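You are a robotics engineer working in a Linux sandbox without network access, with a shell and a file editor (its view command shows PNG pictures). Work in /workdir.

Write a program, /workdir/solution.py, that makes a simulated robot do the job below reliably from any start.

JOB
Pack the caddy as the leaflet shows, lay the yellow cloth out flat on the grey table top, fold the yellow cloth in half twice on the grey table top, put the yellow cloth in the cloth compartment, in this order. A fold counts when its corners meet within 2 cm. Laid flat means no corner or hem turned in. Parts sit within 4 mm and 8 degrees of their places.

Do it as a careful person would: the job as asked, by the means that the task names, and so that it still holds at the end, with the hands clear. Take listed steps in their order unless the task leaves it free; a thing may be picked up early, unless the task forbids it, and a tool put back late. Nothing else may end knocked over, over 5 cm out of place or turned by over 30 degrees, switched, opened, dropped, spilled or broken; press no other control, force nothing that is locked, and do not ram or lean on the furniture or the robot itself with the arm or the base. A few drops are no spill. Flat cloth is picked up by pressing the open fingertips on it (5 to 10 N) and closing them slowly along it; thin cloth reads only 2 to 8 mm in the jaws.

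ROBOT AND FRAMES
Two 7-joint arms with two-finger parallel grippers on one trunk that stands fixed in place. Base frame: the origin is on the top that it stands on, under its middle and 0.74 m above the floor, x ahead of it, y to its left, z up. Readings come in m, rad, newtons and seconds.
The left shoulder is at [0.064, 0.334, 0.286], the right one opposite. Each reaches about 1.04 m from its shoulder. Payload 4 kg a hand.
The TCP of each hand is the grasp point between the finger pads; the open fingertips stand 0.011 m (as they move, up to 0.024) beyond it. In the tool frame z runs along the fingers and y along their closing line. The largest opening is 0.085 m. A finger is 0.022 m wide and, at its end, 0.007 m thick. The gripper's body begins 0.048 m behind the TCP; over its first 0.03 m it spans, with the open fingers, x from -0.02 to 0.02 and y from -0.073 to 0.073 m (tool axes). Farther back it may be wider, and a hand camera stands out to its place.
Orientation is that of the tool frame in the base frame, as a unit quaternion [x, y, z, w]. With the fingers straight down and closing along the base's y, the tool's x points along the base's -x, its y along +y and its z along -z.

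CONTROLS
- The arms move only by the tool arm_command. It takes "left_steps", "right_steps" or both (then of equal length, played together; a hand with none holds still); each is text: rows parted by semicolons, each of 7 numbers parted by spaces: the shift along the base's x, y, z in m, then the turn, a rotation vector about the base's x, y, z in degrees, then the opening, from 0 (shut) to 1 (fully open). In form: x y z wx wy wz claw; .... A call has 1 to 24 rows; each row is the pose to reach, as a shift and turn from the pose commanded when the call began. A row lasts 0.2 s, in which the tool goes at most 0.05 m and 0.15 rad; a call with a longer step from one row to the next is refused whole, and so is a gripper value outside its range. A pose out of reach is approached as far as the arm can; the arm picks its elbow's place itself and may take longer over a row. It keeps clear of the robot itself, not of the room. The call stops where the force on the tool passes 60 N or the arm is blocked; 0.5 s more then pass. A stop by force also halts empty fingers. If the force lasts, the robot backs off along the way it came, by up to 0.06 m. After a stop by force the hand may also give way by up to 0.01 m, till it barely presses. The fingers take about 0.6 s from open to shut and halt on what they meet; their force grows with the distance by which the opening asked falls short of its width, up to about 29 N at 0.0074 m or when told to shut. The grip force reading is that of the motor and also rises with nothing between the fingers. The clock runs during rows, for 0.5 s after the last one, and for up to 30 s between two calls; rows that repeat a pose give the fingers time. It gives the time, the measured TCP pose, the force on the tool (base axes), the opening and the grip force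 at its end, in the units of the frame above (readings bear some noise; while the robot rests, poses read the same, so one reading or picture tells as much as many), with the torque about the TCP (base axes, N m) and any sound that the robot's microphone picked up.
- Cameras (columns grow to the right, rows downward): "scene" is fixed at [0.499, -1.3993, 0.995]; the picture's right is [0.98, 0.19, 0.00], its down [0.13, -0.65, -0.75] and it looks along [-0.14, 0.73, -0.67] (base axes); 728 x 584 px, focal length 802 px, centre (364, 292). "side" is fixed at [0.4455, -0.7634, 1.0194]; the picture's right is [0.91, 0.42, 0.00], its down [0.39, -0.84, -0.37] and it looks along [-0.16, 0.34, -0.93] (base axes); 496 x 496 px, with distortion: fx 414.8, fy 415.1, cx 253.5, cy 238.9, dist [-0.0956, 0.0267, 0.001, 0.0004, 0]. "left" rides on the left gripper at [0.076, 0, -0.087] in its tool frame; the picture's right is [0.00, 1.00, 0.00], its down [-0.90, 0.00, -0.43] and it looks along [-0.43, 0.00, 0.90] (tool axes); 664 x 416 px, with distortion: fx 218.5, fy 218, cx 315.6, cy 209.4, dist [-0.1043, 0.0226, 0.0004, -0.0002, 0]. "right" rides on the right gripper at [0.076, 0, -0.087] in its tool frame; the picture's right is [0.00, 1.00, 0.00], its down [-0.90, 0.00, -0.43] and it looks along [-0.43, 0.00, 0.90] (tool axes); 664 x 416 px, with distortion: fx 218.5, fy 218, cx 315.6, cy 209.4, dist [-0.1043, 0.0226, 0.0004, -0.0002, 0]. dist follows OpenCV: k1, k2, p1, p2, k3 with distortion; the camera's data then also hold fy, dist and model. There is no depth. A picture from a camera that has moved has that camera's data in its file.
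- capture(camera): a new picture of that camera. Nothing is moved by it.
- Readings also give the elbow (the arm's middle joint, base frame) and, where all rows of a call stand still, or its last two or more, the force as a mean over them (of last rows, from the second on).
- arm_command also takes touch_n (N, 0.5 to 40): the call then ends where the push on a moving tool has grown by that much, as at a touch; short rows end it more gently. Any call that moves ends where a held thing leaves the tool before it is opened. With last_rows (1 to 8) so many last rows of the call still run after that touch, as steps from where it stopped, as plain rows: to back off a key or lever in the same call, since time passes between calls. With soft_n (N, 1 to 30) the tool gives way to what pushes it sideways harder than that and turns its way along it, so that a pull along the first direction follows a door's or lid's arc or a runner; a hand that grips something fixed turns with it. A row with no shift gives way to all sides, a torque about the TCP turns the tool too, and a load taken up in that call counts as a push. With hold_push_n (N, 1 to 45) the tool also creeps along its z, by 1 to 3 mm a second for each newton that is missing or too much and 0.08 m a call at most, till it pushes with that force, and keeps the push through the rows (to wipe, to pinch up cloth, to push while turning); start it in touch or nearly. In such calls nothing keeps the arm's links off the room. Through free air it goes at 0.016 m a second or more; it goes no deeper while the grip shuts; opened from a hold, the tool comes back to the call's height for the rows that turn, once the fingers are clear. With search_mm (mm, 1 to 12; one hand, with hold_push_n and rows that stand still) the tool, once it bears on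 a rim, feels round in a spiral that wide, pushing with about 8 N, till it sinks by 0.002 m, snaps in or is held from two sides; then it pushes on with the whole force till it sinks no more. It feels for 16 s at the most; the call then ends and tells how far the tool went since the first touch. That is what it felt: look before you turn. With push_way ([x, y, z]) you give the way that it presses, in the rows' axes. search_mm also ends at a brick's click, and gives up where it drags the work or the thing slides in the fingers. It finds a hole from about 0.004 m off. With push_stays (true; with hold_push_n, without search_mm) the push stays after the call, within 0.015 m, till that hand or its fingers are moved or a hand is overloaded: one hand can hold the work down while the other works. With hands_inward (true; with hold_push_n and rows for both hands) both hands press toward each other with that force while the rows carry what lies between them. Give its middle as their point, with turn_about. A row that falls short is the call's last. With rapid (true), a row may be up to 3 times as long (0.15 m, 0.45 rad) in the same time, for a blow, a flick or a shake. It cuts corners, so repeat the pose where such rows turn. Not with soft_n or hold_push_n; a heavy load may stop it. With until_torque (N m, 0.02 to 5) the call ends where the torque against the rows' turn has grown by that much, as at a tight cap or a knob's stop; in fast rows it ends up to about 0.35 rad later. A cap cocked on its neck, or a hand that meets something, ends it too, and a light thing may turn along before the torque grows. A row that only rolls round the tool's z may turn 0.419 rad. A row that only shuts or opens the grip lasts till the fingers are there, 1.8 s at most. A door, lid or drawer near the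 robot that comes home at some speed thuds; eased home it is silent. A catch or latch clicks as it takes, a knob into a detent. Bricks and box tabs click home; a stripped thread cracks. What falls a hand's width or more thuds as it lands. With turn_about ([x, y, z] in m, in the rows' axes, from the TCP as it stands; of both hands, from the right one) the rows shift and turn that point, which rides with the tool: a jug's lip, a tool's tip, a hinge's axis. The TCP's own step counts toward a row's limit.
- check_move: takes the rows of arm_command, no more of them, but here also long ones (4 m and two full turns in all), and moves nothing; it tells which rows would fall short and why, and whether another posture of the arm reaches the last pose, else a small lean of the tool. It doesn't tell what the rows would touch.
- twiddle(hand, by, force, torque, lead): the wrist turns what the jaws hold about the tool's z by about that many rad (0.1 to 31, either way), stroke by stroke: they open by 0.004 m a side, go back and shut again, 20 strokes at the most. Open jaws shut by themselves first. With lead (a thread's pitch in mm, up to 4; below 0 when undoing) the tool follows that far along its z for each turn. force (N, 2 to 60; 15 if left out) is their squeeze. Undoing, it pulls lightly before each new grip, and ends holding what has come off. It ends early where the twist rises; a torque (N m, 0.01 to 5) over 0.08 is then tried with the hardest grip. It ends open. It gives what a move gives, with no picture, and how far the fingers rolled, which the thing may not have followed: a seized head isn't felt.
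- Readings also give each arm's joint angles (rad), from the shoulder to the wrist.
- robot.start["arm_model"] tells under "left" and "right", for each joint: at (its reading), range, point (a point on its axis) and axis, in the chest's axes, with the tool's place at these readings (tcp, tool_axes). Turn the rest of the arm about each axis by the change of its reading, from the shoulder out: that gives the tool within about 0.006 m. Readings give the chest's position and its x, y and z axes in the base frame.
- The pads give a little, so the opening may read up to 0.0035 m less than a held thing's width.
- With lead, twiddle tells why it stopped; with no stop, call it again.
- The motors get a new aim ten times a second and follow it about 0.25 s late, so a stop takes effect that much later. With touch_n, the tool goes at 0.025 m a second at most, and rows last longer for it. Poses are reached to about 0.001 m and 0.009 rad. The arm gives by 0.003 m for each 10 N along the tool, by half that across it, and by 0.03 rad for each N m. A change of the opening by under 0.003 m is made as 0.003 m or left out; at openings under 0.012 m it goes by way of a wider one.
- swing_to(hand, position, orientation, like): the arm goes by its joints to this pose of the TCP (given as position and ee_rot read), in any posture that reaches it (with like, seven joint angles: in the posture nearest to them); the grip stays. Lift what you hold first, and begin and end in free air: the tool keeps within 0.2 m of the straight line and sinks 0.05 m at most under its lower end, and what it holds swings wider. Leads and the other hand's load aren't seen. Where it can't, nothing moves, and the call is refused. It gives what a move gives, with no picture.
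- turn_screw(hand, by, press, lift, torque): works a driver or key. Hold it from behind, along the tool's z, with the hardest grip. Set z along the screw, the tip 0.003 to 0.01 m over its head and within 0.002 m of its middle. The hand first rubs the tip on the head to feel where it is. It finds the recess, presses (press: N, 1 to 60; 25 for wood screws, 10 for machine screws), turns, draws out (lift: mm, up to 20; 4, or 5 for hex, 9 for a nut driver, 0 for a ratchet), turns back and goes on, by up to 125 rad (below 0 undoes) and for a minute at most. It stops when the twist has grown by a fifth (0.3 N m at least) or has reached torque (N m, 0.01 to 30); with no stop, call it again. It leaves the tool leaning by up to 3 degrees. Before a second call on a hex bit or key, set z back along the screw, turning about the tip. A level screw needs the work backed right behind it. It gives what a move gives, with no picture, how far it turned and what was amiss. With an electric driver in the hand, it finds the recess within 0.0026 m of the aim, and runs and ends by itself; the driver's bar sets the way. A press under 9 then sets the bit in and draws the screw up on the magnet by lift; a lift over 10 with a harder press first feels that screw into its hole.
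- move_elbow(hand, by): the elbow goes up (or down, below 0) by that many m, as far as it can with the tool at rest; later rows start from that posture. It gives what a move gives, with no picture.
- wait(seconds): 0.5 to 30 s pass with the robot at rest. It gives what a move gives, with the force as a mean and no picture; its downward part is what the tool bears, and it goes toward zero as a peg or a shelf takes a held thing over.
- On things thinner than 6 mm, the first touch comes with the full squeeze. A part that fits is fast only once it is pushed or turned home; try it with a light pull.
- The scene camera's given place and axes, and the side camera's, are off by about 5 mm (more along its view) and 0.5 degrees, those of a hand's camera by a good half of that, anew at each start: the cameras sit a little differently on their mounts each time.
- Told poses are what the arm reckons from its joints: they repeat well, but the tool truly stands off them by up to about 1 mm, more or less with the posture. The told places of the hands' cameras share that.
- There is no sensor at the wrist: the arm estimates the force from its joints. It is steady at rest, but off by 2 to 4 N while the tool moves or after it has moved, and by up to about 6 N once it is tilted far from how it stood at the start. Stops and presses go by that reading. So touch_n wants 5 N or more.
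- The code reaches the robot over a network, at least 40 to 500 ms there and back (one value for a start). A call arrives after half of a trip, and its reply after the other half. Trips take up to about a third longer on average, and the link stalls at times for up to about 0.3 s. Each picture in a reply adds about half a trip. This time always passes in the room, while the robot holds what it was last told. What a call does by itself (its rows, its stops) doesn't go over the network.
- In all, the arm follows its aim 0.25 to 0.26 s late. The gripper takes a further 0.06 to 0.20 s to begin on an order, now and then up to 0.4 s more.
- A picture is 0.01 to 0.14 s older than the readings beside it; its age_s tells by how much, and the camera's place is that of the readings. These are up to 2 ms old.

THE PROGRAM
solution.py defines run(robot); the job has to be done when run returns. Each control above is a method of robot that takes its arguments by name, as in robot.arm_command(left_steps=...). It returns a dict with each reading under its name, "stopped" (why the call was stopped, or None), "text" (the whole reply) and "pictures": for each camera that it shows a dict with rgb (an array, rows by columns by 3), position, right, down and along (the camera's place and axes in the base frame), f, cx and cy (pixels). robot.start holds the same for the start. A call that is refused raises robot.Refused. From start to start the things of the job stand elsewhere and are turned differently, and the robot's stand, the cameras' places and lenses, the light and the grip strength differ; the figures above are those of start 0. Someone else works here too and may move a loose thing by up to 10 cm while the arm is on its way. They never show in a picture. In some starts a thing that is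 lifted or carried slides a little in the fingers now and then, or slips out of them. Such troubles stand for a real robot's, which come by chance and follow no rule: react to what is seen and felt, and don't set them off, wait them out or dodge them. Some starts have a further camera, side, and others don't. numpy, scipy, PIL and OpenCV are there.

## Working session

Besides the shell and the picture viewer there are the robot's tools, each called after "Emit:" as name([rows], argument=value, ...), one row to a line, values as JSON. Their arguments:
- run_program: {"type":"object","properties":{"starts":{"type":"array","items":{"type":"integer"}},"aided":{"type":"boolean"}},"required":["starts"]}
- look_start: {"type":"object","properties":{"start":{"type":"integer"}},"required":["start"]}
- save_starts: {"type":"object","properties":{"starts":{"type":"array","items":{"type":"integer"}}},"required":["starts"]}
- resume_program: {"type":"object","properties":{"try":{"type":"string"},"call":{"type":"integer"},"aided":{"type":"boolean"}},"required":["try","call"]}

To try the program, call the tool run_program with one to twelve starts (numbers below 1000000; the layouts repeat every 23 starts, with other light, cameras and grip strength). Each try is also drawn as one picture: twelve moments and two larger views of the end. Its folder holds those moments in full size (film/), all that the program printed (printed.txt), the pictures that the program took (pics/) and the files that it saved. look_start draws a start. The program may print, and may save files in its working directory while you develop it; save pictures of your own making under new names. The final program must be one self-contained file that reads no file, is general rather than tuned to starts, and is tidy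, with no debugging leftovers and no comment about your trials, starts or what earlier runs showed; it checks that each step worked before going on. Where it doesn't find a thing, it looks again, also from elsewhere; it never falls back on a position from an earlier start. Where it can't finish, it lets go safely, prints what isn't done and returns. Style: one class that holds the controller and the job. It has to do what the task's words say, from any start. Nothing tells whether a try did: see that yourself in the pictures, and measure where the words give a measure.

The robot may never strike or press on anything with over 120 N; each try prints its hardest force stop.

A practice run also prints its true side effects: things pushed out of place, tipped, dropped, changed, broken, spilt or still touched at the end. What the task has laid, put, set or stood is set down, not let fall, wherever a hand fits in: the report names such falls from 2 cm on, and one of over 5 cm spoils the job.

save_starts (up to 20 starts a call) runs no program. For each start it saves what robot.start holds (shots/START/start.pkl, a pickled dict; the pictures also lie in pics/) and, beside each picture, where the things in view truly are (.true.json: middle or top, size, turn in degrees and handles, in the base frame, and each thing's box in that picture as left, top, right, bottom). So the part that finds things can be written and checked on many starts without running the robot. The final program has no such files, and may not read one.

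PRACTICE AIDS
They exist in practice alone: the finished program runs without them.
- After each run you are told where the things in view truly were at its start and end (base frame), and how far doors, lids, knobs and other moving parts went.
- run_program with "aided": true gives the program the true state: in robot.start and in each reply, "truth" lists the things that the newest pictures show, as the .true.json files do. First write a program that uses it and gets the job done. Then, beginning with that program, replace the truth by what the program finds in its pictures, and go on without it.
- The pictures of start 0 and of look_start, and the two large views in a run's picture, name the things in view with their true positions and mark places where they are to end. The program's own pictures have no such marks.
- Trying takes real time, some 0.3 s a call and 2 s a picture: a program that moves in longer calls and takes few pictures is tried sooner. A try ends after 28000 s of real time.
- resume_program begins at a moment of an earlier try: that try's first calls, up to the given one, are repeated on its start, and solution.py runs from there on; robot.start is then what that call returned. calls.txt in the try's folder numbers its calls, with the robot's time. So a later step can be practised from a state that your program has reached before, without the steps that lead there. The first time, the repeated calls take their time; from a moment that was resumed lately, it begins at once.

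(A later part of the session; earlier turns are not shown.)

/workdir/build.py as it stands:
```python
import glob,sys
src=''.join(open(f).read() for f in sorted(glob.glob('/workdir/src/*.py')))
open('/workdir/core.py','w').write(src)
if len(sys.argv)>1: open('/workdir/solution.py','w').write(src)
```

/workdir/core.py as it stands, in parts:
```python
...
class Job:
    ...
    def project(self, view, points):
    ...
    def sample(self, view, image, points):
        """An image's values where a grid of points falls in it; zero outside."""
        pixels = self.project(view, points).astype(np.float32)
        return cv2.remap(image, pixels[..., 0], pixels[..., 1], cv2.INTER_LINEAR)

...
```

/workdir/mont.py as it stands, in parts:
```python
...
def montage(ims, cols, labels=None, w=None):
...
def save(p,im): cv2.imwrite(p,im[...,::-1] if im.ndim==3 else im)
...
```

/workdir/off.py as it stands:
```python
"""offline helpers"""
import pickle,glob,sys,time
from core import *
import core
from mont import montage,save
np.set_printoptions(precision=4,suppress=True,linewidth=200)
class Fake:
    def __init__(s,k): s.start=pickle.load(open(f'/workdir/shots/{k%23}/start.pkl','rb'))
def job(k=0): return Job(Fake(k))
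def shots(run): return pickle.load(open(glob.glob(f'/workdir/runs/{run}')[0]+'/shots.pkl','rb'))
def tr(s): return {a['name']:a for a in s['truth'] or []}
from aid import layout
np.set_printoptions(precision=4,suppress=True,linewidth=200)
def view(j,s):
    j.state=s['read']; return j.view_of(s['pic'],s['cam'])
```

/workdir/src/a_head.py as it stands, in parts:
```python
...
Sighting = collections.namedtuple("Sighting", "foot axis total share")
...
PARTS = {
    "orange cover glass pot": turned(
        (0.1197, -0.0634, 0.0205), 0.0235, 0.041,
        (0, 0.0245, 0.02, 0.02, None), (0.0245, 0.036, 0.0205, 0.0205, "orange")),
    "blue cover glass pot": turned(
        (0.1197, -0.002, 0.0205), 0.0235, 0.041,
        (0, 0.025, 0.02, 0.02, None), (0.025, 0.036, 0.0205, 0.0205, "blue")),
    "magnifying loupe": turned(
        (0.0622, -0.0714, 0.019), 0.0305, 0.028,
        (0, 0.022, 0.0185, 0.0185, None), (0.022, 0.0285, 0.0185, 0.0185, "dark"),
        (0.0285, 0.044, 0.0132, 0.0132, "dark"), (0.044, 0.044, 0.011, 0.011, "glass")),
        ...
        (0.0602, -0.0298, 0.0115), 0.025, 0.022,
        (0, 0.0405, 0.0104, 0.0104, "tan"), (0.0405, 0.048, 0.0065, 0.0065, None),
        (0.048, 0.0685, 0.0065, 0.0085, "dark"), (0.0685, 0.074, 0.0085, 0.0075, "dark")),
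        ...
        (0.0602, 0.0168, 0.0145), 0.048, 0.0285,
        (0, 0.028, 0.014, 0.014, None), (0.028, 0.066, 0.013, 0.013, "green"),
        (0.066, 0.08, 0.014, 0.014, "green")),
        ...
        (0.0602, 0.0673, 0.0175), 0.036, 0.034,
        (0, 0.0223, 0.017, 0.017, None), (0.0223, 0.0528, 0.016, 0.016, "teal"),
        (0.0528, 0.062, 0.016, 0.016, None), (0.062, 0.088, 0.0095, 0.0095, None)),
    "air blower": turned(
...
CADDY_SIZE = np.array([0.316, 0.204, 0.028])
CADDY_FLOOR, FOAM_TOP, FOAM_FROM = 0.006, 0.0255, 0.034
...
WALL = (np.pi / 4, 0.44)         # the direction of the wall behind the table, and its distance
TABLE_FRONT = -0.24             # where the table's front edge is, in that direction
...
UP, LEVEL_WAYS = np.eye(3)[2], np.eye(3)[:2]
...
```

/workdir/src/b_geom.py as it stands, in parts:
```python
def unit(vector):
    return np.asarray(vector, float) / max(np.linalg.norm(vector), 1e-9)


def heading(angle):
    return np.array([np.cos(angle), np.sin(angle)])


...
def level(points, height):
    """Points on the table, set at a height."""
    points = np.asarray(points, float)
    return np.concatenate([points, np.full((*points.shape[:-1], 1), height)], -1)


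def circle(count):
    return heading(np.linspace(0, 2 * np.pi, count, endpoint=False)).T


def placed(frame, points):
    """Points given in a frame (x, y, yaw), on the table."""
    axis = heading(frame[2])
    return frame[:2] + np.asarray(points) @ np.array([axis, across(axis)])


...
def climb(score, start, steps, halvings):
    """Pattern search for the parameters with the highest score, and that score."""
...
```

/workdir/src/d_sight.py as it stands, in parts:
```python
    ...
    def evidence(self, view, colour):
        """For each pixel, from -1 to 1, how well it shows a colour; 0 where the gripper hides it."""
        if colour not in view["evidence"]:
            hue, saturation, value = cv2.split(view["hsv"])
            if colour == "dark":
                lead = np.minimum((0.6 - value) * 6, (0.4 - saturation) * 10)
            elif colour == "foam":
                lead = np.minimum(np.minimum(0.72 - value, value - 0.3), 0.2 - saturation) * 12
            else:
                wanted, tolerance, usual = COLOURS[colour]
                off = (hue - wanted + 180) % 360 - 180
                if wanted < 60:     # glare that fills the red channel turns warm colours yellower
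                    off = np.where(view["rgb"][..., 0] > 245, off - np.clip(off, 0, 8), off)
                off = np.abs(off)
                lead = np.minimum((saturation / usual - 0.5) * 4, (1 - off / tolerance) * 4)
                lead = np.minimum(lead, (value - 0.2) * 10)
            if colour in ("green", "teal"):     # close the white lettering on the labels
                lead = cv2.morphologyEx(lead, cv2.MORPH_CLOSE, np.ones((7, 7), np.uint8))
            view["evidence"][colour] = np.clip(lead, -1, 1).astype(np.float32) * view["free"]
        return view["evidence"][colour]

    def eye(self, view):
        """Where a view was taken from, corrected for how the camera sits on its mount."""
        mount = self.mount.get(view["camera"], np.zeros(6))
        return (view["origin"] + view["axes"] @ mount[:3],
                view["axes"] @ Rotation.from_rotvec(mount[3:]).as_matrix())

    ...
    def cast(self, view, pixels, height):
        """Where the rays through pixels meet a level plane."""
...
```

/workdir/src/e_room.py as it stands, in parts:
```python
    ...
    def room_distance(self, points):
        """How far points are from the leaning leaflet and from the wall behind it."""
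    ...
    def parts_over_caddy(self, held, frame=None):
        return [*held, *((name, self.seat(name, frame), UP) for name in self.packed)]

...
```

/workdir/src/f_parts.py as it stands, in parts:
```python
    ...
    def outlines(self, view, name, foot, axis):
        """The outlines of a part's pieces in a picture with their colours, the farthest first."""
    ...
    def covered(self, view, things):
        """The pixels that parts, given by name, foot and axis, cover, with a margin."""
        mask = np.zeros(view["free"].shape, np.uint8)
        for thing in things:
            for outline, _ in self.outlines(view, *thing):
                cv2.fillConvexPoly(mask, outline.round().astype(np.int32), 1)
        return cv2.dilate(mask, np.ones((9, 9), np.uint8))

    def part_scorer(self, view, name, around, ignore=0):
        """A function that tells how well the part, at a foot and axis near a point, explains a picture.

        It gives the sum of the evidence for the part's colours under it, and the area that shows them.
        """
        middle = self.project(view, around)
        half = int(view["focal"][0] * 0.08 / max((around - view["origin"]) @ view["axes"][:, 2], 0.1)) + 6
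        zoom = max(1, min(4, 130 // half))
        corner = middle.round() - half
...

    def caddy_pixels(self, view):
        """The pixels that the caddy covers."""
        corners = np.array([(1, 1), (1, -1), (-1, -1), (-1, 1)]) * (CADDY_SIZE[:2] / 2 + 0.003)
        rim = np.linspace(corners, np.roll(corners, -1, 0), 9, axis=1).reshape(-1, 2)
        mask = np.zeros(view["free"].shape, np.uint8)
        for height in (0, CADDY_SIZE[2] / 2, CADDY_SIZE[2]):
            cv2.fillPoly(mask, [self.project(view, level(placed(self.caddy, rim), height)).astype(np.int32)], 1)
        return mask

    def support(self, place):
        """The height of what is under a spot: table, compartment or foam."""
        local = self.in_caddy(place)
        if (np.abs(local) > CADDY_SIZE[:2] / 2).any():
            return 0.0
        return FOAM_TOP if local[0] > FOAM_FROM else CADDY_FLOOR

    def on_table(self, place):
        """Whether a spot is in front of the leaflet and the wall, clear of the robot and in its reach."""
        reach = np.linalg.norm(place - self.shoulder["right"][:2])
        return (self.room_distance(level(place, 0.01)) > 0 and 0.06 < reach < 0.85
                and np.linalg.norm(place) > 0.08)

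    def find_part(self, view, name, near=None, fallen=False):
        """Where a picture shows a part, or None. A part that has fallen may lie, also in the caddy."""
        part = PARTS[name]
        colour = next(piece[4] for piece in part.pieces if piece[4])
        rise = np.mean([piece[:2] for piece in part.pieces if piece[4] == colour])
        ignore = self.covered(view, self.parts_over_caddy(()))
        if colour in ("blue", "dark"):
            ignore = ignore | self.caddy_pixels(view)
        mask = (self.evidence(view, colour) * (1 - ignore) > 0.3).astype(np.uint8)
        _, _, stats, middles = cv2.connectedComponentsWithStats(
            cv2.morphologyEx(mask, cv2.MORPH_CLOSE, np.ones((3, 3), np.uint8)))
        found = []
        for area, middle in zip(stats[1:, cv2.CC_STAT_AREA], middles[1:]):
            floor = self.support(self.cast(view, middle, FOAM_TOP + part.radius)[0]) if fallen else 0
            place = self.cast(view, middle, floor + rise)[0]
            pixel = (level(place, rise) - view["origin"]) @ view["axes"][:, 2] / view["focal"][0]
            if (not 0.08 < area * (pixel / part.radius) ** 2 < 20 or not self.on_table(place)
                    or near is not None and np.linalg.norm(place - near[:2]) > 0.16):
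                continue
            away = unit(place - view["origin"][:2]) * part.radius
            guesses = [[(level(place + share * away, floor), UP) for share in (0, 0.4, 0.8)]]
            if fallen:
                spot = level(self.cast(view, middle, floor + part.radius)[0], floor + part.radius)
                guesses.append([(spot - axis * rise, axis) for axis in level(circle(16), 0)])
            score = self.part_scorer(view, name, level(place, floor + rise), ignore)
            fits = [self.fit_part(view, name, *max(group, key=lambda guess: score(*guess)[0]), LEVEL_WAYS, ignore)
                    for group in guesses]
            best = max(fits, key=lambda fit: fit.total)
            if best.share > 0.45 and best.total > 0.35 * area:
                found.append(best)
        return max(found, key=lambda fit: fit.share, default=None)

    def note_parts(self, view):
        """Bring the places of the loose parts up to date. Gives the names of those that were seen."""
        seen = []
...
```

Emit:
run_program(starts=[1,5,9,14], aided=true)

```text
start 1: the program ran to its end; ended at 1028 s after 706 calls; force stops 0; side effects: none; picture: runs/027_start1/film.png
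truly, at the start (base frame, m): optics caddy middle [0.478, -0.413, 0.014], turned -44.0 degrees; air blower middle [0.458, -0.642, 0.049], turned -95.0 degrees; lens cleaner bottle middle [0.391, -0.681, 0.044], turned -72.0 degrees; swab tube middle [0.394, -0.546, 0.04], turned 126.0 degrees; lens brush middle [0.202, -0.426, 0.037], turned -111.0 degrees; magnifying loupe middle [0.222, -0.365, 0.022], turned 23.0 degrees; blue cover glass pot middle [0.315, -0.522, 0.018], turned 127.0 degrees; orange cover glass pot middle [0.558, -0.744, 0.018], turned -14.0 degrees; yellow cloth middle [0.204, -0.168, 0.019], its own corners [[0.109, -0.147, 0.001], [0.204, -0.171, 0.001], [0.333, -0.166, 0.001], [0.2, -0.229, 0.001]], 21% lying open; grey table top top [0.354, -0.212, 0.0], turned -45.0 degrees; cloth compartment top [0.433, -0.37, 0.006], turned -44.0 degrees; leaflet middle [0.634, -0.201, 0.133], turned -47.0 degrees
truly, at the end (base frame, m): optics caddy middle [0.477, -0.415, 0.014], turned -44.0 degrees; air blower middle [0.458, -0.642, 0.049], turned -95.0 degrees; lens cleaner bottle middle [0.542, -0.541, 0.041], turned -79.0 degrees; swab tube middle [0.442, -0.396, 0.046], turned -119.0 degrees; lens brush middle [0.498, -0.479, 0.043], turned -85.0 degrees; magnifying loupe middle [0.302, -0.467, 0.019], turned 67.0 degrees; blue cover glass pot middle [0.565, -0.499, 0.036], turned 139.0 degrees; orange cover glass pot middle [0.581, -0.641, 0.018], turned 90.0 degrees; yellow cloth middle [0.204, -0.168, 0.019], its own corners [[0.109, -0.147, 0.001], [0.204, -0.171, 0.001], [0.333, -0.166, 0.001], [0.2, -0.229, 0.001]], 21% lying open; grey table top top [0.354, -0.212, 0.0], turned -45.0 degrees; cloth compartment top [0.432, -0.372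, 0.006], turned -44.0 degrees; leaflet middle [0.634, -0.201, 0.133], turned -47.0 degrees
the orange cover glass pot could not be packed
the blue cover glass pot could not be packed
the magnifying loupe could not be packed
the swab tube could not be packed
Traceback (most recent call last):
  File "/workdir/aid.py", line 40, in main
    try: job(d)
         ~~~^^^
  File "solution.py", line 30, in job
    try: d.pack_part(n)
         ~~~~~~~~~~~^^^
  File "/workdir/core.py", line 891, in pack_part
    hold = self.take(name)
  File "solution.py", line 17, in take
    s.note('take',name); r=Dev.take(s,name); s.note('took',name,None if r is None else r.ravel()); return r
                           ~~~~~~~~^^^^^^^^
  File "/workdir/core.py", line 776, in take
    pose = self.approach(name)
  File "/workdir/core.py", line 748, in approach
    if not (self.travel({"right": raised(above, max(0.15 - above[2], 0))}) and self.move({"right": above})):
            ~~~~~~~~~~~^^^^^^^^^^^^^^^^^^^^^^^^^^^^^^^^^^^^^^^^^^^^^^^^^^^
  File "/workdir/core.py", line 381, in travel
    return self.play(best[1]) and all(
           ~~~~~~~~~^^^^^^^^^
  File "/workdir/core.py", line 334, in play
    self.state = self.robot.arm_command(**steps, **options)
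                 ~~~~~~~~~~~~~~~~~~~~~~^^^^^^^^^^^^^^^^^^^^
  File "/workdir/aid.py", line 11, in g
    t=time.time(); r=f(**kw); s.n+=1; j=s._j
                     ~^^^^^^
Refused: row 2 steps farther than a row can; nothing moved

start 5: the program ran to its end; ended at 706 s after 468 calls; force stops 0; side effects: optics blower is still touched; picture: runs/027_start5/film.png
truly, at the start (base frame, m): optics caddy middle [0.548, -0.486, 0.014], turned 133.0 degrees; air blower middle [0.5, -0.669, 0.049], turned -67.0 degrees; lens cleaner bottle middle [0.324, -0.576, 0.044], turned -158.0 degrees; swab tube middle [0.438, -0.599, 0.04], turned 111.0 degrees; lens brush middle [0.275, -0.471, 0.037], turned -96.0 degrees; magnifying loupe middle [0.241, -0.37, 0.022], turned 165.0 degrees; blue cover glass pot middle [0.39, -0.674, 0.018], turned 20.0 degrees; orange cover glass pot middle [0.639, -0.719, 0.018], turned -130.0 degrees; yellow cloth middle [0.17, -0.23, 0.016], its own corners [[0.115, -0.227, 0.001], [0.176, -0.221, 0.001], [0.299, -0.22, 0.001], [0.159, -0.3, 0.001]], 23% lying open; grey table top top [0.354, -0.212, 0.0], turned -45.0 degrees; cloth compartment top [0.59, -0.532, 0.006], turned 133.0 degrees; leaflet middle [0.619, -0.211, 0.133], turned -41.0 degrees
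truly, at the end (base frame, m): optics caddy middle [0.548, -0.486, 0.014], turned 133.0 degrees; air blower middle [0.559, -0.526, 0.114], turned -90.0 degrees; lens cleaner bottle middle [0.321, -0.529, 0.017], turned 47.0 degrees; swab tube middle [0.489, -0.657, 0.014], turned -34.0 degrees; lens brush middle [0.529, -0.421, 0.043], turned 83.0 degrees; magnifying loupe middle [0.361, -0.329, 0.022], turned -60.0 degrees; blue cover glass pot middle [0.459, -0.448, 0.042], turned 23.0 degrees; orange cover glass pot middle [0.513, -0.356, 0.024], turned -138.0 degrees; yellow cloth middle [0.17, -0.23, 0.016], its own corners [[0.115, -0.227, 0.001], [0.176, -0.221, 0.001], [0.299, -0.22, 0.001], [0.159, -0.3, 0.001]], 23% lying open; grey table top top [0.354, -0.212, 0.0], turned -45.0 degrees; cloth compartment top [0.591, -0.531, 0.006], turned 133.0 degrees; leaflet middle [0.619, -0.211, 0.133], turned -41.0 degrees
the blue cover glass pot could not be packed
the magnifying loupe could not be packed
the swab tube could not be packed
the lens cleaner bottle could not be packed
Traceback (most recent call last):
  File "/workdir/aid.py", line 40, in main
    try: job(d)
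         ~~~^^^
  File "solution.py", line 30, in job
    try: d.pack_part(n)
         ~~~~~~~~~~~^^^
  File "/workdir/core.py", line 906, in pack_part
    self.set_on_table(hold)
    ~~~~~~~~~~~~~~~~~^^^^^^
  File "solution.py", line 19, in set_on_table
    s.note('set_on_table'); return Dev.set_on_table(s,hold)
                                   ~~~~~~~~~~~~~~~~^^^^^^^^
  File "/workdir/core.py", line 840, in set_on_table
    if not (self.travel({"right": raised(pose, 0.13)}) and self.move({"right": raised(pose, 0.03)}, 0.025)):
            ~~~~~~~~~~~^^^^^^^^^^^^^^^^^^^^^^^^^^^^^^^
  File "/workdir/core.py", line 381, in travel
    return self.play(best[1]) and all(
           ~~~~~~~~~^^^^^^^^^
  File "/workdir/core.py", line 334, in play
    self.state = self.robot.arm_command(**steps, **options)
                 ~~~~~~~~~~~~~~~~~~~~~~^^^^^^^^^^^^^^^^^^^^
  File "/workdir/aid.py", line 11, in g
    t=time.time(); r=f(**kw); s.n+=1; j=s._j
                     ~^^^^^^
Refused: row 1 steps farther than a row can; nothing moved

start 9: the program ran to its end; ended at 995 s after 680 calls; force stops 0; side effects: none; picture: runs/027_start9/film.png
truly, at the start (base frame, m): optics caddy middle [0.518, -0.438, 0.014], turned -48.0 degrees; air blower middle [0.532, -0.684, 0.049], turned 76.0 degrees; lens cleaner bottle middle [0.212, -0.45, 0.044], turned -111.0 degrees; swab tube middle [0.479, -0.723, 0.04], turned 127.0 degrees; lens brush middle [0.271, -0.471, 0.037], turned 41.0 degrees; magnifying loupe middle [0.207, -0.537, 0.022], turned -85.0 degrees; blue cover glass pot middle [0.465, -0.636, 0.018], turned -145.0 degrees; orange cover glass pot middle [0.396, -0.555, 0.018], turned -142.0 degrees; yellow cloth middle [0.143, -0.167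, 0.019], its own corners [[0.059, -0.178, 0.001], [0.142, -0.197, 0.001], [0.278, -0.154, 0.001], [0.154, -0.221, 0.001]], 21% lying open; grey table top top [0.354, -0.212, 0.0], turned -45.0 degrees; cloth compartment top [0.477, -0.392, 0.006], turned -48.0 degrees; leaflet middle [0.646, -0.212, 0.133], turned -51.0 degrees
truly, at the end (base frame, m): optics caddy middle [0.508, -0.409, 0.014], turned -49.0 degrees; air blower middle [0.632, -0.456, 0.055], turned -174.0 degrees; lens cleaner bottle middle [0.559, -0.471, 0.053], turned -126.0 degrees; swab tube middle [0.6, -0.391, 0.04], turned 157.0 degrees; lens brush middle [0.419, -0.431, 0.017], turned 41.0 degrees; magnifying loupe middle [0.495, -0.503, 0.028], turned -35.0 degrees; blue cover glass pot middle [0.586, -0.5, 0.024], turned -174.0 degrees; orange cover glass pot middle [0.542, -0.538, 0.035], turned -21.0 degrees; yellow cloth middle [0.143, -0.167, 0.019], its own corners [[0.059, -0.178, 0.001], [0.142, -0.197, 0.001], [0.278, -0.154, 0.001], [0.154, -0.221, 0.001]], 21% lying open; grey table top top [0.354, -0.212, 0.0], turned -45.0 degrees; cloth compartment top [0.467, -0.362, 0.006], turned -49.0 degrees; leaflet middle [0.646, -0.212, 0.133], turned -51.0 degrees
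the orange cover glass pot could not be packed
the lens brush could not be packed
the swab tube could not be packed
the lens cleaner bottle could not be packed
done 994.9

start 14: the program ran to its end; ended at 1064 s after 713 calls; force stops 0; side effects: none; picture: runs/027_start14/film.png
truly, at the start (base frame, m): optics caddy middle [0.485, -0.4, 0.014], turned -44.0 degrees; air blower middle [0.571, -0.626, 0.049], turned -153.0 degrees; lens cleaner bottle middle [0.343, -0.595, 0.044], turned -175.0 degrees; swab tube middle [0.519, -0.694, 0.04], turned 105.0 degrees; lens brush middle [0.416, -0.567, 0.037], turned -106.0 degrees; magnifying loupe middle [0.265, -0.398, 0.022], turned 43.0 degrees; blue cover glass pot middle [0.552, -0.766, 0.018], turned 135.0 degrees; orange cover glass pot middle [0.322, -0.508, 0.018], turned -165.0 degrees; yellow cloth middle [0.192, -0.175, 0.017], its own corners [[0.122, -0.129, 0.001], [0.193, -0.181, 0.001], [0.316, -0.208, 0.001], [0.193, -0.228, 0.001]], 21% lying open; grey table top top [0.354, -0.212, 0.0], turned -45.0 degrees; cloth compartment top [0.44, -0.357, 0.006], turned -44.0 degrees; leaflet middle [0.558, -0.142, 0.133], turned -40.0 degrees
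truly, at the end (base frame, m): optics caddy middle [0.485, -0.4, 0.014], turned -44.0 degrees; air blower middle [0.573, -0.453, 0.069], turned 157.0 degrees; lens cleaner bottle middle [0.533, -0.465, 0.041], turned 130.0 degrees; swab tube middle [0.539, -0.426, 0.047], turned 103.0 degrees; lens brush middle [0.395, -0.415, 0.028], turned -62.0 degrees; magnifying loupe middle [0.454, -0.442, 0.025], turned 152.0 degrees; blue cover glass pot middle [0.579, -0.724, 0.021], turned -164.0 degrees; orange cover glass pot middle [0.448, -0.377, 0.024], turned 70.0 degrees; yellow cloth middle [0.192, -0.175, 0.017], its own corners [[0.122, -0.129, 0.001], [0.193, -0.181, 0.001], [0.316, -0.208, 0.001], [0.193, -0.228, 0.001]], 21% lying open; grey table top top [0.354, -0.212, 0.0], turned -45.0 degrees; cloth compartment top [0.441, -0.357, 0.006], turned -44.0 degrees; leaflet middle [0.558, -0.142, 0.133], turned -40.0 degrees
the orange cover glass pot could not be packed
there is no free spot for the blue cover glass pot
the magnifying loupe could not be packed
the lens brush could not be packed
the lens cleaner bottle could not be packed
the air blower could not be packed
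done 1064.0
```

```bash
cd /workdir && for s in 1 5 9 14; do echo == $s; grep -h '##' runs/027_start$s/log.txt | awk '/DROPPED/{c=0} {c++; if(c<=9) print}' | sed 's/cover glass //; s/## //; s/  */ /g' | cut -c1-130 | head -34; done
```

```text
== 1
take orange pot
took orange pot [ 0. -0. 0.045 -0.003 -0. -1. ]
DROPPED orange pot
take orange pot
unseen orange pot [0.581, -0.641, 0.018]
unseen orange pot [0.581, -0.641, 0.018]
unseen orange pot [0.581, -0.641, 0.018]
unseen orange pot [0.581, -0.641, 0.018]
unseen orange pot [0.581, -0.641, 0.018]
unseen orange pot [0.581, -0.641, 0.018]
took orange pot None
DROPPED blue pot
take blue pot
unseen blue pot [0.567, -0.495, 0.036]
unseen blue pot [0.567, -0.495, 0.036]
unseen blue pot [0.567, -0.495, 0.036]
unseen blue pot [0.567, -0.495, 0.036]
unseen blue pot [0.567, -0.495, 0.036]
unseen blue pot [0.567, -0.495, 0.036]
took blue pot None
DROPPED magnifying loupe
FAILED the magnifying loupe could not be packed
take lens brush
took lens brush [ 0.014 0. 0.049 -0.39 -0. -0.921]
DROPPED lens brush
take lens brush
seen lens brush [ 0.537 -0.453 0.036] [0.881 0.473 0. ] true [0.535, -0.454, 0.035] -58.0
seen lens brush [ 0.538 -0.451 0.036] [0.827 0.563 0. ] true [0.535, -0.454, 0.035] -58.0
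unseen lens brush [0.535, -0.454, 0.035]
seen lens brush [ 0.537 -0.45 0.036] [0.811 0.585 0. ] true [0.535, -0.454, 0.035] -58.0
seen lens brush [ 0.539 -0.462 0.036] [0.976 0.218 0. ] true [0.535, -0.454, 0.035] -58.0
seen lens brush [ 0.539 -0.453 0.036] [0.856 0.516 0. ] true [0.535, -0.454, 0.035] -58.0
seen lens brush [ 0.541 -0.449 0.036] [0.832 0.554 0. ] true [0.535, -0.454, 0.035] -58.0
DROPPED swab tube
== 5
take orange pot
took orange pot [ 0.003 -0. 0.047 -0.101 0. -0.995]
DROPPED orange pot
take orange pot
seen orange pot [ 0.537 -0.392 0.043] [0. 0. 1.] true [0.54, -0.394, 0.042] -137.0
seen orange pot [ 0.538 -0.392 0.043] [0. 0. 1.] true [0.54, -0.394, 0.042] -137.0
seen orange pot [ 0.538 -0.391 0.043] [0. 0. 1.] true [0.54, -0.394, 0.042] -137.0
took orange pot [-0. 0. 0.046 0. 0. -1. ]
insert True
seated orange pot True
take blue pot
DROPPED blue pot
take blue pot
unseen blue pot [0.46, -0.452, 0.042]
unseen blue pot [0.46, -0.452, 0.042]
unseen blue pot [0.46, -0.452, 0.042]
unseen blue pot [0.46, -0.452, 0.042]
unseen blue pot [0.46, -0.452, 0.042]
unseen blue pot [0.46, -0.452, 0.042]
took blue pot None
DROPPED magnifying loupe
take magnifying loupe
unseen magnifying loupe [0.361, -0.329, 0.022]
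unseen magnifying loupe [0.361, -0.329, 0.022]
unseen magnifying loupe [0.361, -0.329, 0.022]
seen magnifying loupe [ 0.684 -0.354 0.018] [ 0.867 -0.499 0. ] true [0.361, -0.329, 0.022] -60.0
took magnifying loupe None
take magnifying loupe
seen magnifying loupe [ 0.257 -0.324 0.018] [-0.439 0.898 0. ] true [0.361, -0.329, 0.022] -60.0
DROPPED lens brush
take lens brush
seen lens brush [ 0.32 -0.533 0.01 ] [-0.728 -0.686 0. ] true [0.322, -0.535, 0.011] -47.0
seen lens brush [ 0.322 -0.534 0.01 ] [-0.731 -0.682 0. ] true [0.322, -0.535, 0.011] -47.0
seen lens brush [ 0.323 -0.534 0.01 ] [-0.714 -0.7 0. ] true [0.322, -0.535, 0.011] -47.0
== 9
take orange pot
took orange pot [-0. 0. 0.046 -0.004 -0. -1. ]
DROPPED orange pot
take orange pot
seen orange pot [ 0.566 -0.57 0.043] [0. 0. 1.] true [0.555, -0.571, 0.036] -84.0
seen orange pot [ 0.568 -0.57 0.043] [0. 0. 1.] true [0.555, -0.571, 0.036] -84.0
seen orange pot [ 0.554 -0.576 0.046] [0.908 0.419 0. ] true [0.555, -0.571, 0.036] -84.0
seen orange pot [ 0.561 -0.578 0.046] [0.645 0.765 0. ] true [0.555, -0.571, 0.036] -84.0
seen orange pot [ 0.567 -0.579 0.046] [-0.06 0.998 0. ] true [0.555, -0.571, 0.036] -84.0
unseen orange pot [0.555, -0.571, 0.036]
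seen orange pot [ 0.572 -0.577 0.046] [-0.758 0.652 0. ] true [0.555, -0.571, 0.036] -84.0
DROPPED blue pot
take blue pot
seen blue pot [ 0.495 -0.604 0.018] [0. 0. 1.] true [0.495, -0.605, 0.018] -135.0
seen blue pot [ 0.496 -0.604 0.018] [0. 0. 1.] true [0.495, -0.605, 0.018] -135.0
seen blue pot [ 0.495 -0.605 0.018] [0. 0. 1.] true [0.495, -0.605, 0.018] -135.0
took blue pot [-0. 0. 0.046 -0.003 0. -1. ]
insert True
seated blue pot True
take magnifying loupe
DROPPED magnifying loupe
take magnifying loupe
seen magnifying loupe [ 0.399 -0.57 0.022] [0. 0. 1.] true [0.398, -0.571, 0.022] -57.0
seen magnifying loupe [ 0.399 -0.57 0.022] [0. 0. 1.] true [0.398, -0.571, 0.022] -57.0
seen magnifying loupe [ 0.399 -0.57 0.022] [0. 0. 1.] true [0.398, -0.571, 0.022] -57.0
took magnifying loupe [-0.002 0. 0.057 0.008 0. -1. ]
insert True
seated magnifying loupe True
take lens brush
DROPPED lens brush
take lens brush
seen lens brush [ 0.542 -0.519 0.036] [-0.08 0.997 0. ] true [0.417, -0.432, 0.017] 41.0
seen lens brush [ 0.541 -0.52 0.036] [-0.179 0.984 0. ] true [0.417, -0.432, 0.017] 41.0
seen lens brush [ 0.542 -0.516 0.036] [-0.383 0.924 0. ] true [0.417, -0.432, 0.017] 41.0
== 14
take orange pot
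took orange pot [-0. 0. 0.046 -0.002 -0. -1. ]
DROPPED orange pot
take orange pot
seen orange pot [ 0.433 -0.569 0.021] [-0.419 0.908 0. ] true [0.45, -0.536, 0.021] 142.0
seen orange pot [ 0.435 -0.554 0.021] [0.671 0.742 0. ] true [0.45, -0.536, 0.021] 142.0
seen orange pot [ 0.435 -0.553 0.021] [0.66 0.752 0. ] true [0.45, -0.536, 0.021] 142.0
seen orange pot [ 0.435 -0.552 0.021] [0.663 0.748 0. ] true [0.45, -0.536, 0.021] 142.0
took orange pot [ 0.021 0. 0.033 -0.768 0. -0.641]
set_on_table
take orange pot
DROPPED blue pot
take blue pot
seen blue pot [ 0.574 -0.711 0.021] [ 0.35 -0.937 0. ] true [0.575, -0.712, 0.021] -161.0
unseen blue pot [0.575, -0.712, 0.021]
unseen blue pot [0.575, -0.712, 0.021]
seen blue pot [ 0.575 -0.712 0.021] [ 0.359 -0.933 0. ] true [0.575, -0.712, 0.021] -161.0
seen blue pot [ 0.574 -0.711 0.021] [ 0.355 -0.935 0. ] true [0.575, -0.712, 0.021] -161.0
seen blue pot [ 0.575 -0.711 0.021] [ 0.35 -0.937 0. ] true [0.575, -0.712, 0.021] -161.0
took blue pot [-0.028 0. 0.01 1. 0. -0. ]
DROPPED magnifying loupe
take magnifying loupe
seen magnifying loupe [-0.038 -0.649 0.022] [0. 0. 1.] true [0.454, -0.442, 0.025] 152.0
unseen magnifying loupe [0.454, -0.442, 0.025]
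unseen magnifying loupe [0.454, -0.442, 0.025]
unseen magnifying loupe [0.454, -0.442, 0.025]
unseen magnifying loupe [0.454, -0.442, 0.025]
seen magnifying loupe [-0.202 0.114 0.022] [0. 0. 1.] true [0.454, -0.442, 0.025] 152.0
took magnifying loupe None
DROPPED lens brush
take lens brush
seen lens brush [ 0.492 -0.484 0.036] [-0.648 -0.761 0. ] true [0.493, -0.485, 0.035] -35.0
seen lens brush [ 0.491 -0.486 0.036] [-0.611 -0.791 0. ] true [0.493, -0.485, 0.035] -35.0
seen lens brush [ 0.495 -0.483 0.036] [-0.585 -0.811 0. ] true [0.493, -0.485, 0.035] -35.0
```

```bash
cd /workdir && cat > t7.py <<'E'
from off import *
ims=[];lab=[]
for k in (1,5,9,14):
    S=shots(f'027_start{k}'); j=job(k); seen=set()
    for i,s in enumerate(S):
        if s['tag'][:2] in('F ','U '):
            n=s['tag'][2:]
            if n in seen or n not in tr(s): continue
            seen.add(n); v=view(j,s); p=j.project(v,np.array(tr(s)[n]['centre'])).round().astype(int)
            im=cv2.copyMakeBorder(v['rgb'],60,60,60,60,cv2.BORDER_CONSTANT); p=np.clip(p,0,[663,415])
            ims.append(cv2.resize(im[p[1]+15:p[1]+105,p[0]+15:p[0]+105],None,fx=2.4,fy=2.4,interpolation=cv2.INTER_CUBIC)); lab.append(f'{k}:{i} {s["tag"][:14]}')
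save('v/a.png',montage(ims,7,lab))
E
python3 t7.py && echo ok
```

```text
ok
```

View /workdir/v/a.png

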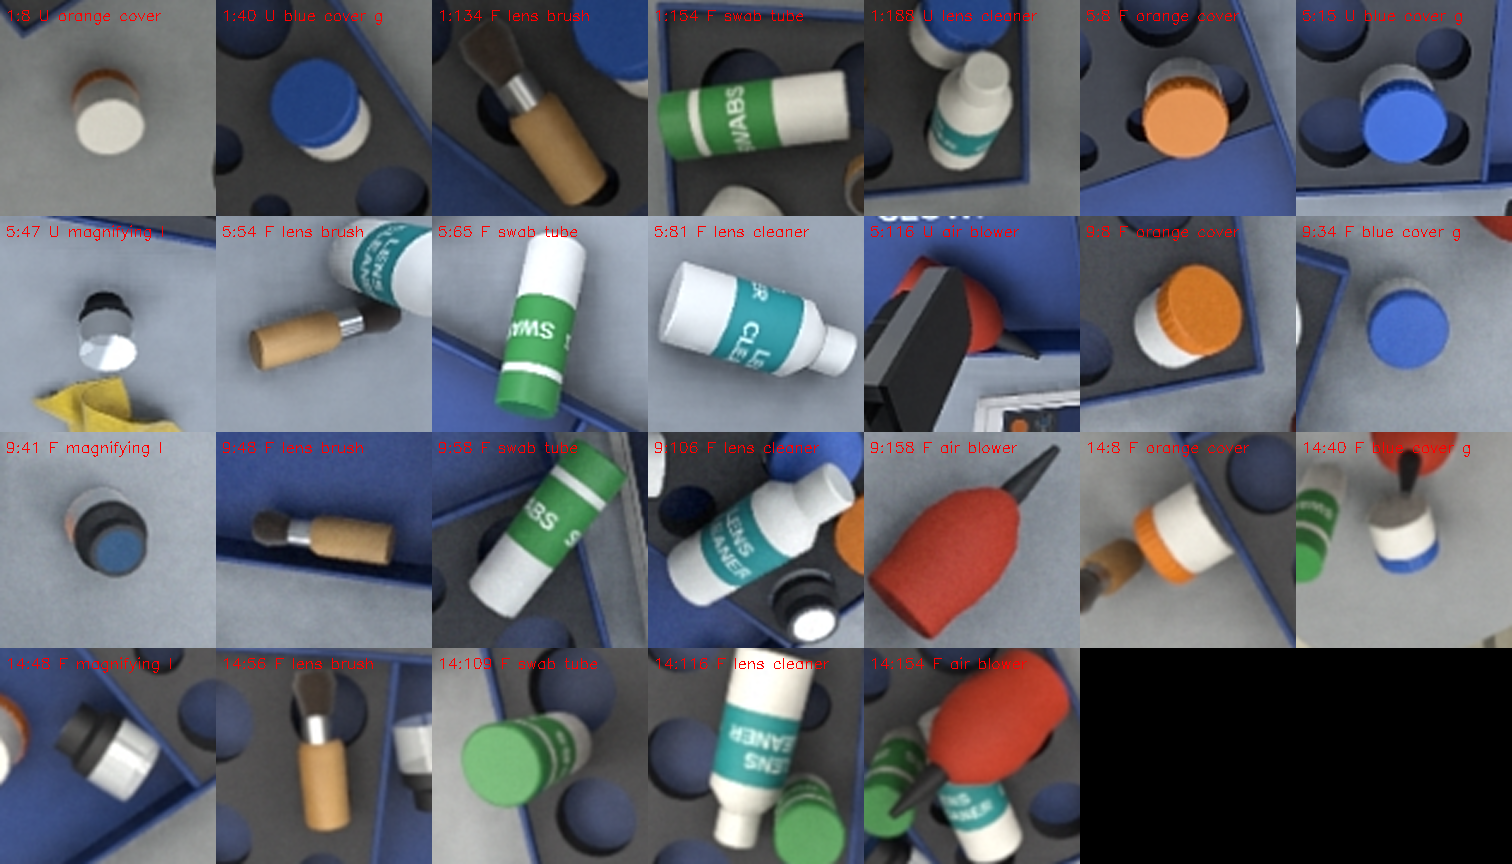

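```bash
cd /workdir && cat > t8.py <<'E'
from off import *
for run in ['026_start17','026_start18','026_start22','026_start25','027_start1','027_start5','027_start9','027_start14','025_start12','025_start13','025_start15','025_start16']:
    k=int(run.split('start')[1]); S=shots(run); j=job(k); out={}
    for s in S[:8]:
        if s['cam']!='right': continue
        v=view(j,s); j.mount['right']=S[-1]['mount']; T=tr(s)
        def samp(tag,pts):
            pts=np.array(pts,float)[None]; f=j.sample(v,v['free'],pts)[0]>.99
            if f.any(): out.setdefault(tag,[]).extend(j.sample(v,v['hsv'],pts)[0][f])
        if 'blue cover glass pot' in T: samp('lid',np.array(T['blue cover glass pot']['centre'])+level(circle(8)*.01,.018))
        if 'lens cleaner bottle' in T: samp('white',np.array(T['lens cleaner bottle']['centre'])+level(circle(8)*.002,.044))
        if 'magnifying loupe' in T: samp('black',np.array(T['magnifying loupe']['centre'])+level(circle(12)*.0165,.0065))
        if 'optics caddy' in T:
            c=T['optics caddy']; fr=np.r_[c['centre'][:2],np.radians(c['yaw'])]
            samp('floor',level(placed(fr,[(-.11,-.05),(-.11,.05),(-.02,.05),(-.02,-.05)]),.006))
            samp('foam',level(placed(fr,[(.09,-.035),(.09,.035),(.045,-.005),(.09,-.09)]),.0255))
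    print(run,' '.join(f"{t}:{np.round(np.median(a,0)*[1,100,100]).astype(int)}" for t,a in sorted(out.items())))
E
python3 t8.py
```

```text
026_start17 black:[220   2  38] floor:[225  46 105] foam:[277   2  53] lid:[221  65 128] white:[ 42   6 159]
026_start18 black:[218   4  36] floor:[225  55  85] foam:[295   3  51] lid:[222  60 130] white:[ 34   7 171]
026_start22 black:[230   3  40] floor:[224  56  78] foam:[273   3  45] lid:[224  46 124] white:[ 37   7 163]
026_start25 black:[240   3  31] floor:[224  57  90] foam:[295   2  54] lid:[221  68 123] white:[ 37   6 165]
027_start1 black:[210   4  37] floor:[224  57  76] foam:[311   2  45] lid:[223  57 126] white:[ 32   7 184]
027_start5 black:[211   4  52] floor:[225  48 106] foam:[251   3  57] lid:[221  62 138] white:[ 39  11 174]
027_start9 black:[210   4  44] floor:[223  57  77] foam:[272   2  46] lid:[221  58 117] white:[ 32  10 159]
027_start14 black:[276   2  33] floor:[225  53  77] foam:[291   2  45] lid:[221  60 138] white:[149   2 144]
025_start12 black:[211   4  40] floor:[224  56  87] foam:[334   3  53] lid:[223  58 137] white:[ 69   5 170]
025_start13 black:[40  6 37] floor:[224  54  87] foam:[298   3  52] lid:[221  68 125] white:[ 41   6 165]
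025_start15 black:[219   3  36] floor:[224  53  78] foam:[306   2  46] lid:[222  64 116] white:[299   2 152]
025_start16 black:[42  7 52] floor:[224  51  84] foam:[284   2  50] lid:[222  62 134] white:[ 34   4 173]
```

```bash
cd /workdir && python3 - <<'E'
p='src/a_head.py'; s=open(p).read()
s=s.replace('(0, 0.0245, 0.02, 0.02, None)','(0, 0.0245, 0.02, 0.02, "white")').replace('(0, 0.025, 0.02, 0.02, None), (0.025, 0.036, 0.0205, 0.0205, "blue")','(0, 0.025, 0.02, 0.02, "white"), (0.025, 0.036, 0.0205, 0.0205, "blue")')
s=s.replace('(0, 0.022, 0.0185, 0.0185, None)','(0, 0.022, 0.0185, 0.0185, "white")').replace('(0, 0.028, 0.014, 0.014, None)','(0, 0.028, 0.014, 0.014, "white")')
s=s.replace('(0, 0.0223, 0.017, 0.017, None)','(0, 0.0223, 0.017, 0.017, "white")').replace('(0.0528, 0.062, 0.016, 0.016, None), (0.062, 0.088, 0.0095, 0.0095, None)','(0.0528, 0.062, 0.016, 0.016, "white"), (0.062, 0.088, 0.0095, 0.0095, "white")')
s=s.replace('(0.0405, 0.048, 0.0065, 0.0065, None)','(0.0405, 0.048, 0.0065, 0.0065, "white")')
open(p,'w').write(s)

p='src/d_sight.py'; s=open(p).read()
s=s.replace('''            elif colour == "foam":
''','''            elif colour == "white":     # in its own shade, white is as grey as the table
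                lead = np.minimum(np.maximum((value - 1.15) * 5, np.minimum((value - 0.7) * 4, 0) - 0.15),
                                  (0.25 - saturation) * 10)
            elif colour == "foam":
''')
open(p,'w').write(s)

p='src/f_parts.py'; s=open(p).read()
a=s.index("    def part_scorer("); b=s.index("    def caddy_pixels(")
s=s[:a]+'''    def clues(self, view, name, others):
        """The evidence for each of a part's colours, less what other parts and the caddy account for."""
        shown = 1 - self.covered(view, others)
        colours = {piece[4] for piece in PARTS[name].pieces} - (set() if name in self.fallen else {"white"})
        clues = {colour: self.evidence(view, colour) * shown for colour in sorted(colours)}
        if "blue" in clues:
            brighter = np.clip((view["hsv"][..., 2] - 1.08) * 8, -0.2, 1)
            clues["blue"] = np.where(self.caddy_pixels(view), np.minimum(clues["blue"], brighter), clues["blue"])
        if "dark" in clues:
            blacker = np.clip((0.34 - view["hsv"][..., 2]) * 8, 0, 0.4)
            clues["dark"] = np.where(self.caddy_pixels(view, FOAM_FROM),
                                     np.minimum(clues["dark"], blacker), clues["dark"])
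        return clues

    def part_scorer(self, view, clues, name, around):
        """A function that tells how well the part, at a foot and axis near a point, explains a picture.

        It gives the sum of the evidence for the part's colours under it, and the area that shows them.
        """
        middle = self.project(view, around)
        half = int(view["focal"][0] * 0.08 / max((around - view["origin"]) @ view["axes"][:, 2], 0.1)) + 6
        zoom = max(1, min(4, 130 // half))
        corner = middle.round() - half
        shift = np.array([[1, 0, corner[0] + 0.5 / zoom - 0.5], [0, 1, corner[1] + 0.5 / zoom - 0.5]])
        shift[:, :2] /= zoom
        size = (2 * half * zoom,) * 2
        maps = [cv2.warpAffine(image, shift, size, flags=cv2.INTER_LINEAR | cv2.WARP_INVERSE_MAP)
                for image in clues.values()]
        codes = {colour: code for code, colour in enumerate(clues, 1)}

        def score(foot, axis):
            drawn = np.zeros(size, np.uint8)
            for outline, colour in self.outlines(view, name, foot, axis):
                cv2.fillConvexPoly(drawn, ((outline - shift[:, 2]) * zoom * 16).astype(np.int32),
                                   codes.get(colour, 0), shift=4)
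            sums = np.zeros(2)
            for code, image in enumerate(maps, 1):
                mask = cv2.compare(drawn, code, cv2.CMP_EQ)
                sums += np.array([cv2.mean(image, mask)[0], 1]) * cv2.countNonZero(mask)
            return sums / zoom ** 2

        return score

    def fit_part(self, score, name, foot, axis, ways, pivots=()):
        """Shift a part along given ways and swing it about given pivots till it scores best."""
        half = PARTS[name].height / 2

        def stance(values):
            turn = values[len(ways):] @ np.reshape(pivots, (-1, 3)) * 40
            swung = Rotation.from_rotvec(turn).apply(axis)
            return foot + (axis - swung) * half + values[:len(ways)] @ ways, swung

        count = len(ways) + len(pivots)
        values, total = climb(lambda trial: score(*stance(trial))[0], np.zeros(count), [0.004] * count, 6)
        return Sighting(*stance(values), total, total / max(score(*stance(values))[1], 1))

    def refit_part(self, view, name, foot, axis, ways, pivots=(), others=()):
        """Fit a part to a picture near where it is thought to be."""
        score = self.part_scorer(view, self.clues(view, name, others), name, foot + axis * PARTS[name].height / 2)
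        return self.fit_part(score, name, foot, axis, ways, pivots)

'''+s[b:]
s=s.replace('''    def caddy_pixels(self, view):
        """The pixels that the caddy covers."""
        corners = np.array([(1, 1), (1, -1), (-1, -1), (-1, 1)]) * (CADDY_SIZE[:2] / 2 + 0.003)
''','''    def caddy_pixels(self, view, start=-1.0):
        """The pixels that the caddy covers, from some way along it on."""
        corners = np.array([(1, 1), (1, -1), (-1, -1), (-1, 1)]) * (CADDY_SIZE[:2] / 2 + 0.003)
        corners[:, 0] = np.maximum(corners[:, 0], start - 0.006)
''')
a=s.index("    def on_table(")
s=s[:a]+'''    def on_table(self, place):
        """Whether a spot is on the table in front of the leaflet, clear of the robot and in its reach."""
        reach = np.linalg.norm(place - self.shoulder["right"][:2])
        return (self.room_distance(level(place, 0.01)) > 0 and place @ heading(WALL[0]) > TABLE_FRONT - 0.03
                and 0.07 < reach < 0.85 and np.linalg.norm(place) > 0.09)

    def patches(self, view, clue, name, height):
        """The area and middle of each patch of a colour that could belong to a part at some height."""
        mask = cv2.morphologyEx((clue > 0.3).astype(np.uint8), cv2.MORPH_CLOSE, np.ones((3, 3), np.uint8))
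        _, _, stats, middles = cv2.connectedComponentsWithStats(mask)
        for area, middle in zip(stats[1:, cv2.CC_STAT_AREA], middles[1:]):
            place = self.cast(view, middle, height)[0]
            pixel = (level(place, height) - view["origin"]) @ view["axes"][:, 2] / view["focal"][0]
            if 0.08 < area * (pixel / PARTS[name].radius) ** 2 < 20 and self.on_table(place):
                yield area, middle

    def find_standing(self, view, name, near=None):
        """Where a picture shows a part standing on the table, or None."""
        part = PARTS[name]
        colour = next(piece[4] for piece in part.pieces if piece[4] != "white")
        rise = np.mean([piece[:2] for piece in part.pieces if piece[4] == colour])
        clues = self.clues(view, name, self.parts_over_caddy(()))
        clue = clues[colour] * (1 - self.caddy_pixels(view)) if colour in ("blue", "dark") else clues[colour]
        found = []
        for area, middle in self.patches(view, clue, name, rise):
            place = self.cast(view, middle, rise)[0]
            if near is not None and np.linalg.norm(place - near[:2]) > 0.16:
                continue
            away = unit(place - view["origin"][:2]) * part.radius
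            score = self.part_scorer(view, clues, name, level(place, rise))
            foot = max((level(place + share * away, 0) for share in (0, 0.4, 0.8)), key=lambda spot: score(spot, UP)[0])
            fit = self.fit_part(score, name, foot, UP, LEVEL_WAYS)
            if fit.share > 0.45 and fit.total > 0.35 * area:
                found.append(fit)
        return max(found, key=lambda fit: fit.share, default=None)

    def other_parts(self, name):
        return self.parts_over_caddy((other, *stance) for other, stance in self.parts.items() if other != name)

    def find_fallen(self, views, name, near):
        """How a part lies, leans or stands near a spot, by pictures from several sides; or None."""
        part = PARTS[name]
        clues = [self.clues(view, name, self.other_parts(name)) for view in views]
        axes = np.r_[[UP, -UP], level(circle(12), 0), level(circle(8) * 0.6, 0.8), level(circle(6) * 0.6, -0.8)]
        heights = np.abs(axes[:, 2]) * part.height / 2 + np.hypot(axes[:, 0], axes[:, 1]) * part.radius
        trials = []
        for view, maps in zip(views[:2], clues):
            for colour, clue in maps.items():
                rise = np.mean([piece[:2] for piece in part.pieces if piece[4] == colour])
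                for _, middle in self.patches(view, clue, name, FOAM_TOP):
                    place = self.cast(view, middle, FOAM_TOP)[0]
                    if np.linalg.norm(place - near[:2]) > 0.2:
                        continue
                    scores = [self.part_scorer(*pair, name, level(place, FOAM_TOP)) for pair in zip(views, clues)]

                    def score(foot, axis, scores=scores):
                        return sum(one(foot, axis) for one in scores)

                    for axis, height in zip(axes, self.support(place) + heights + axes[:, 2] * (rise - part.height / 2)):
                        foot = level(self.cast(view, middle, height)[0], height) - axis * rise
                        trials.append((score(foot, axis)[0], score, foot, axis))
        trials.sort(key=lambda trial: -trial[0])
        fits = [self.fit_part(score, name, foot, axis, np.eye(3), np.linalg.svd(axis[None])[2][1:])
                for _, score, foot, axis in trials[:8]]
        return max((fit for fit in fits if fit.share > 0.2), key=lambda fit: fit.total, default=None)

    def note_parts(self, view):
        """Bring the places of the loose parts up to date. Gives the names of those that were seen."""
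        seen = []
        for name in PARTS:
            stance = self.parts.get(name)
            if name in self.packed or name == self.held or name in self.fallen and stance is None:
                continue
            if name in self.fallen:
                sighting = self.refit_part(view, name, *stance, LEVEL_WAYS, [UP], self.other_parts(name))
            else:
                sighting = self.find_standing(view, name, stance and stance[0])
            if sighting and sighting.share > 0.15:
                self.parts[name] = sighting[:2]
                seen.append(name)
        return seen
'''
open(p,'w').write(s)
E
python3 build.py
cat > t9.py <<'E'
from off import *
ims=[];lab=[]
for k in (1,5,9,14):
    S=shots(f'027_start{k}'); j=job(k); seen=set(); j.mount['right']=S[-1]['mount']; view(j,S[0])
    for i,s in enumerate(S):
        if s['tag'][:2] in('F ','U '):
            n=s['tag'][2:]
            if n in seen or n not in tr(s): continue
            seen.add(n); c=np.array(tr(s)[n]['centre'])
            j.caddy,j.leaflet,j.packed=s['room']; j.fallen={n}
            j.parts={m:(np.array(tr(s)[m]['centre'])-UP*PARTS[m].height/2,UP) for m in PARTS if m in tr(s) and m!=n and m not in j.packed}
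            vs=[view(j,q) for q in S[i:i+3] if n in tr(q) and np.linalg.norm(tr(q)[n]['centre']-c)<.003]
            t=time.time(); f=j.find_fallen(vs,n,c+[.05,0,0]); v=vs[0]
            im=cv2.resize(v['rgb'],None,fx=2.4,fy=2.4,interpolation=cv2.INTER_CUBIC)
            if f:
                for o,col in j.outlines(v,n,f.foot,f.axis): cv2.polylines(im,[((o+.5)*2.4).astype(np.int32)],True,(255,0,255),1)
            print(k,i,n[:12],len(vs),f and (np.round((f.foot+f.axis*PARTS[n].height/2-c)*1000).astype(int),f.axis.round(2),round(f.share,2)),round(time.time()-t,1))
            p=(np.clip(j.project(v,c),0,[663,415])*2.4).astype(int); im=cv2.copyMakeBorder(im,108,108,108,108,cv2.BORDER_CONSTANT)
            ims.append(im[p[1]:p[1]+216,p[0]:p[0]+216]); lab.append(f'{k}:{i}')
save('v/a.png',montage(ims,7,lab))
E
python3 t9.py
```

```text
1 8 orange cover 3 (array([-1,  2,  5]), array([ 0.,  0., -1.]), np.float64(0.36)) 1.2
1 40 blue cover g 3 None 1.3
1 134 lens brush 3 (array([1, 1, 1]), array([ 0.85,  0.51, -0.13]), np.float64(0.32)) 2.9
1 154 swab tube 3 (array([0, 0, 0]), array([ 0.83, -0.55, -0.02]), np.float64(0.73)) 1.2
1 188 lens cleaner 3 (array([1, 0, 2]), array([0.6 , 0.43, 0.67]), np.float64(0.46)) 1.5
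5 8 orange cover 3 (array([ 1, -3, -1]), array([-0.22,  0.36,  0.91]), np.float64(0.92)) 1.4
5 15 blue cover g 3 None 1.1
5 47 magnifying l 3 None 2.0
5 54 lens brush 3 (array([-1,  0,  4]), array([-0.73, -0.69,  0.03]), np.float64(0.75)) 2.5
5 65 swab tube 3 (array([-1,  1,  0]), array([0.5 , 0.83, 0.25]), np.float64(0.83)) 1.9
5 81 lens cleaner 3 (array([-1,  3,  3]), array([-0.74,  0.68,  0.01]), np.float64(0.8)) 1.5
5 116 air blower 3 (array([ 0,  2, -1]), array([-0.1 ,  0.99,  0.06]), np.float64(0.69)) 2.0
9 8 orange cover 3 (array([ 1, -1,  0]), array([ 0.71, -0.  ,  0.7 ]), np.float64(0.84)) 1.5
9 34 blue cover g 3 (array([0, 1, 0]), array([ 0.  , -0.04,  1.  ]), np.float64(0.67)) 1.3
9 41 magnifying l 3 (array([1, 0, 1]), array([ 0.01, -0.01,  1.  ]), np.float64(0.78)) 2.7
9 48 lens brush 3 (array([0, 1, 1]), array([-0.54,  0.81,  0.22]), np.float64(0.6)) 2.7
9 58 swab tube 3 (array([ 1,  1, -1]), array([0.24, 0.97, 0.05]), np.float64(0.64)) 1.6
9 106 lens cleaner 3 (array([ 1, -1,  1]), array([ 0.63, -0.72,  0.29]), np.float64(0.36)) 1.5
9 158 air blower 3 (array([1, 1, 2]), array([ 0.62, -0.78,  0.07]), np.float64(0.95)) 1.8
14 8 orange cover 3 (array([ 1, -1, -2]), array([-0.67, -0.73,  0.14]), np.float64(0.35)) 1.3
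14 40 blue cover g 3 (array([ 1, -2, -2]), array([ 0.31, -0.94,  0.16]), np.float64(0.55)) 1.4
14 48 magnifying l 3 (array([1, 2, 0]), array([ 0.46,  0.89, -0.02]), np.float64(0.25)) 2.6
14 56 lens brush 3 (array([0, 0, 1]), array([-0.57, -0.82, -0.03]), np.float64(0.44)) 2.6
14 109 swab tube 3 (array([ 2,  1, -1]), array([-0.02,  0.  ,  1.  ]), np.float64(0.79)) 1.0
14 116 lens cleaner 3 (array([3, 1, 1]), array([0.83, 0.56, 0.01]), np.float64(0.44)) 1.2
14 154 air blower 3 (array([14, -9,  8]), array([-0.18,  0.25,  0.95]), np.float64(0.61)) 1.5
```

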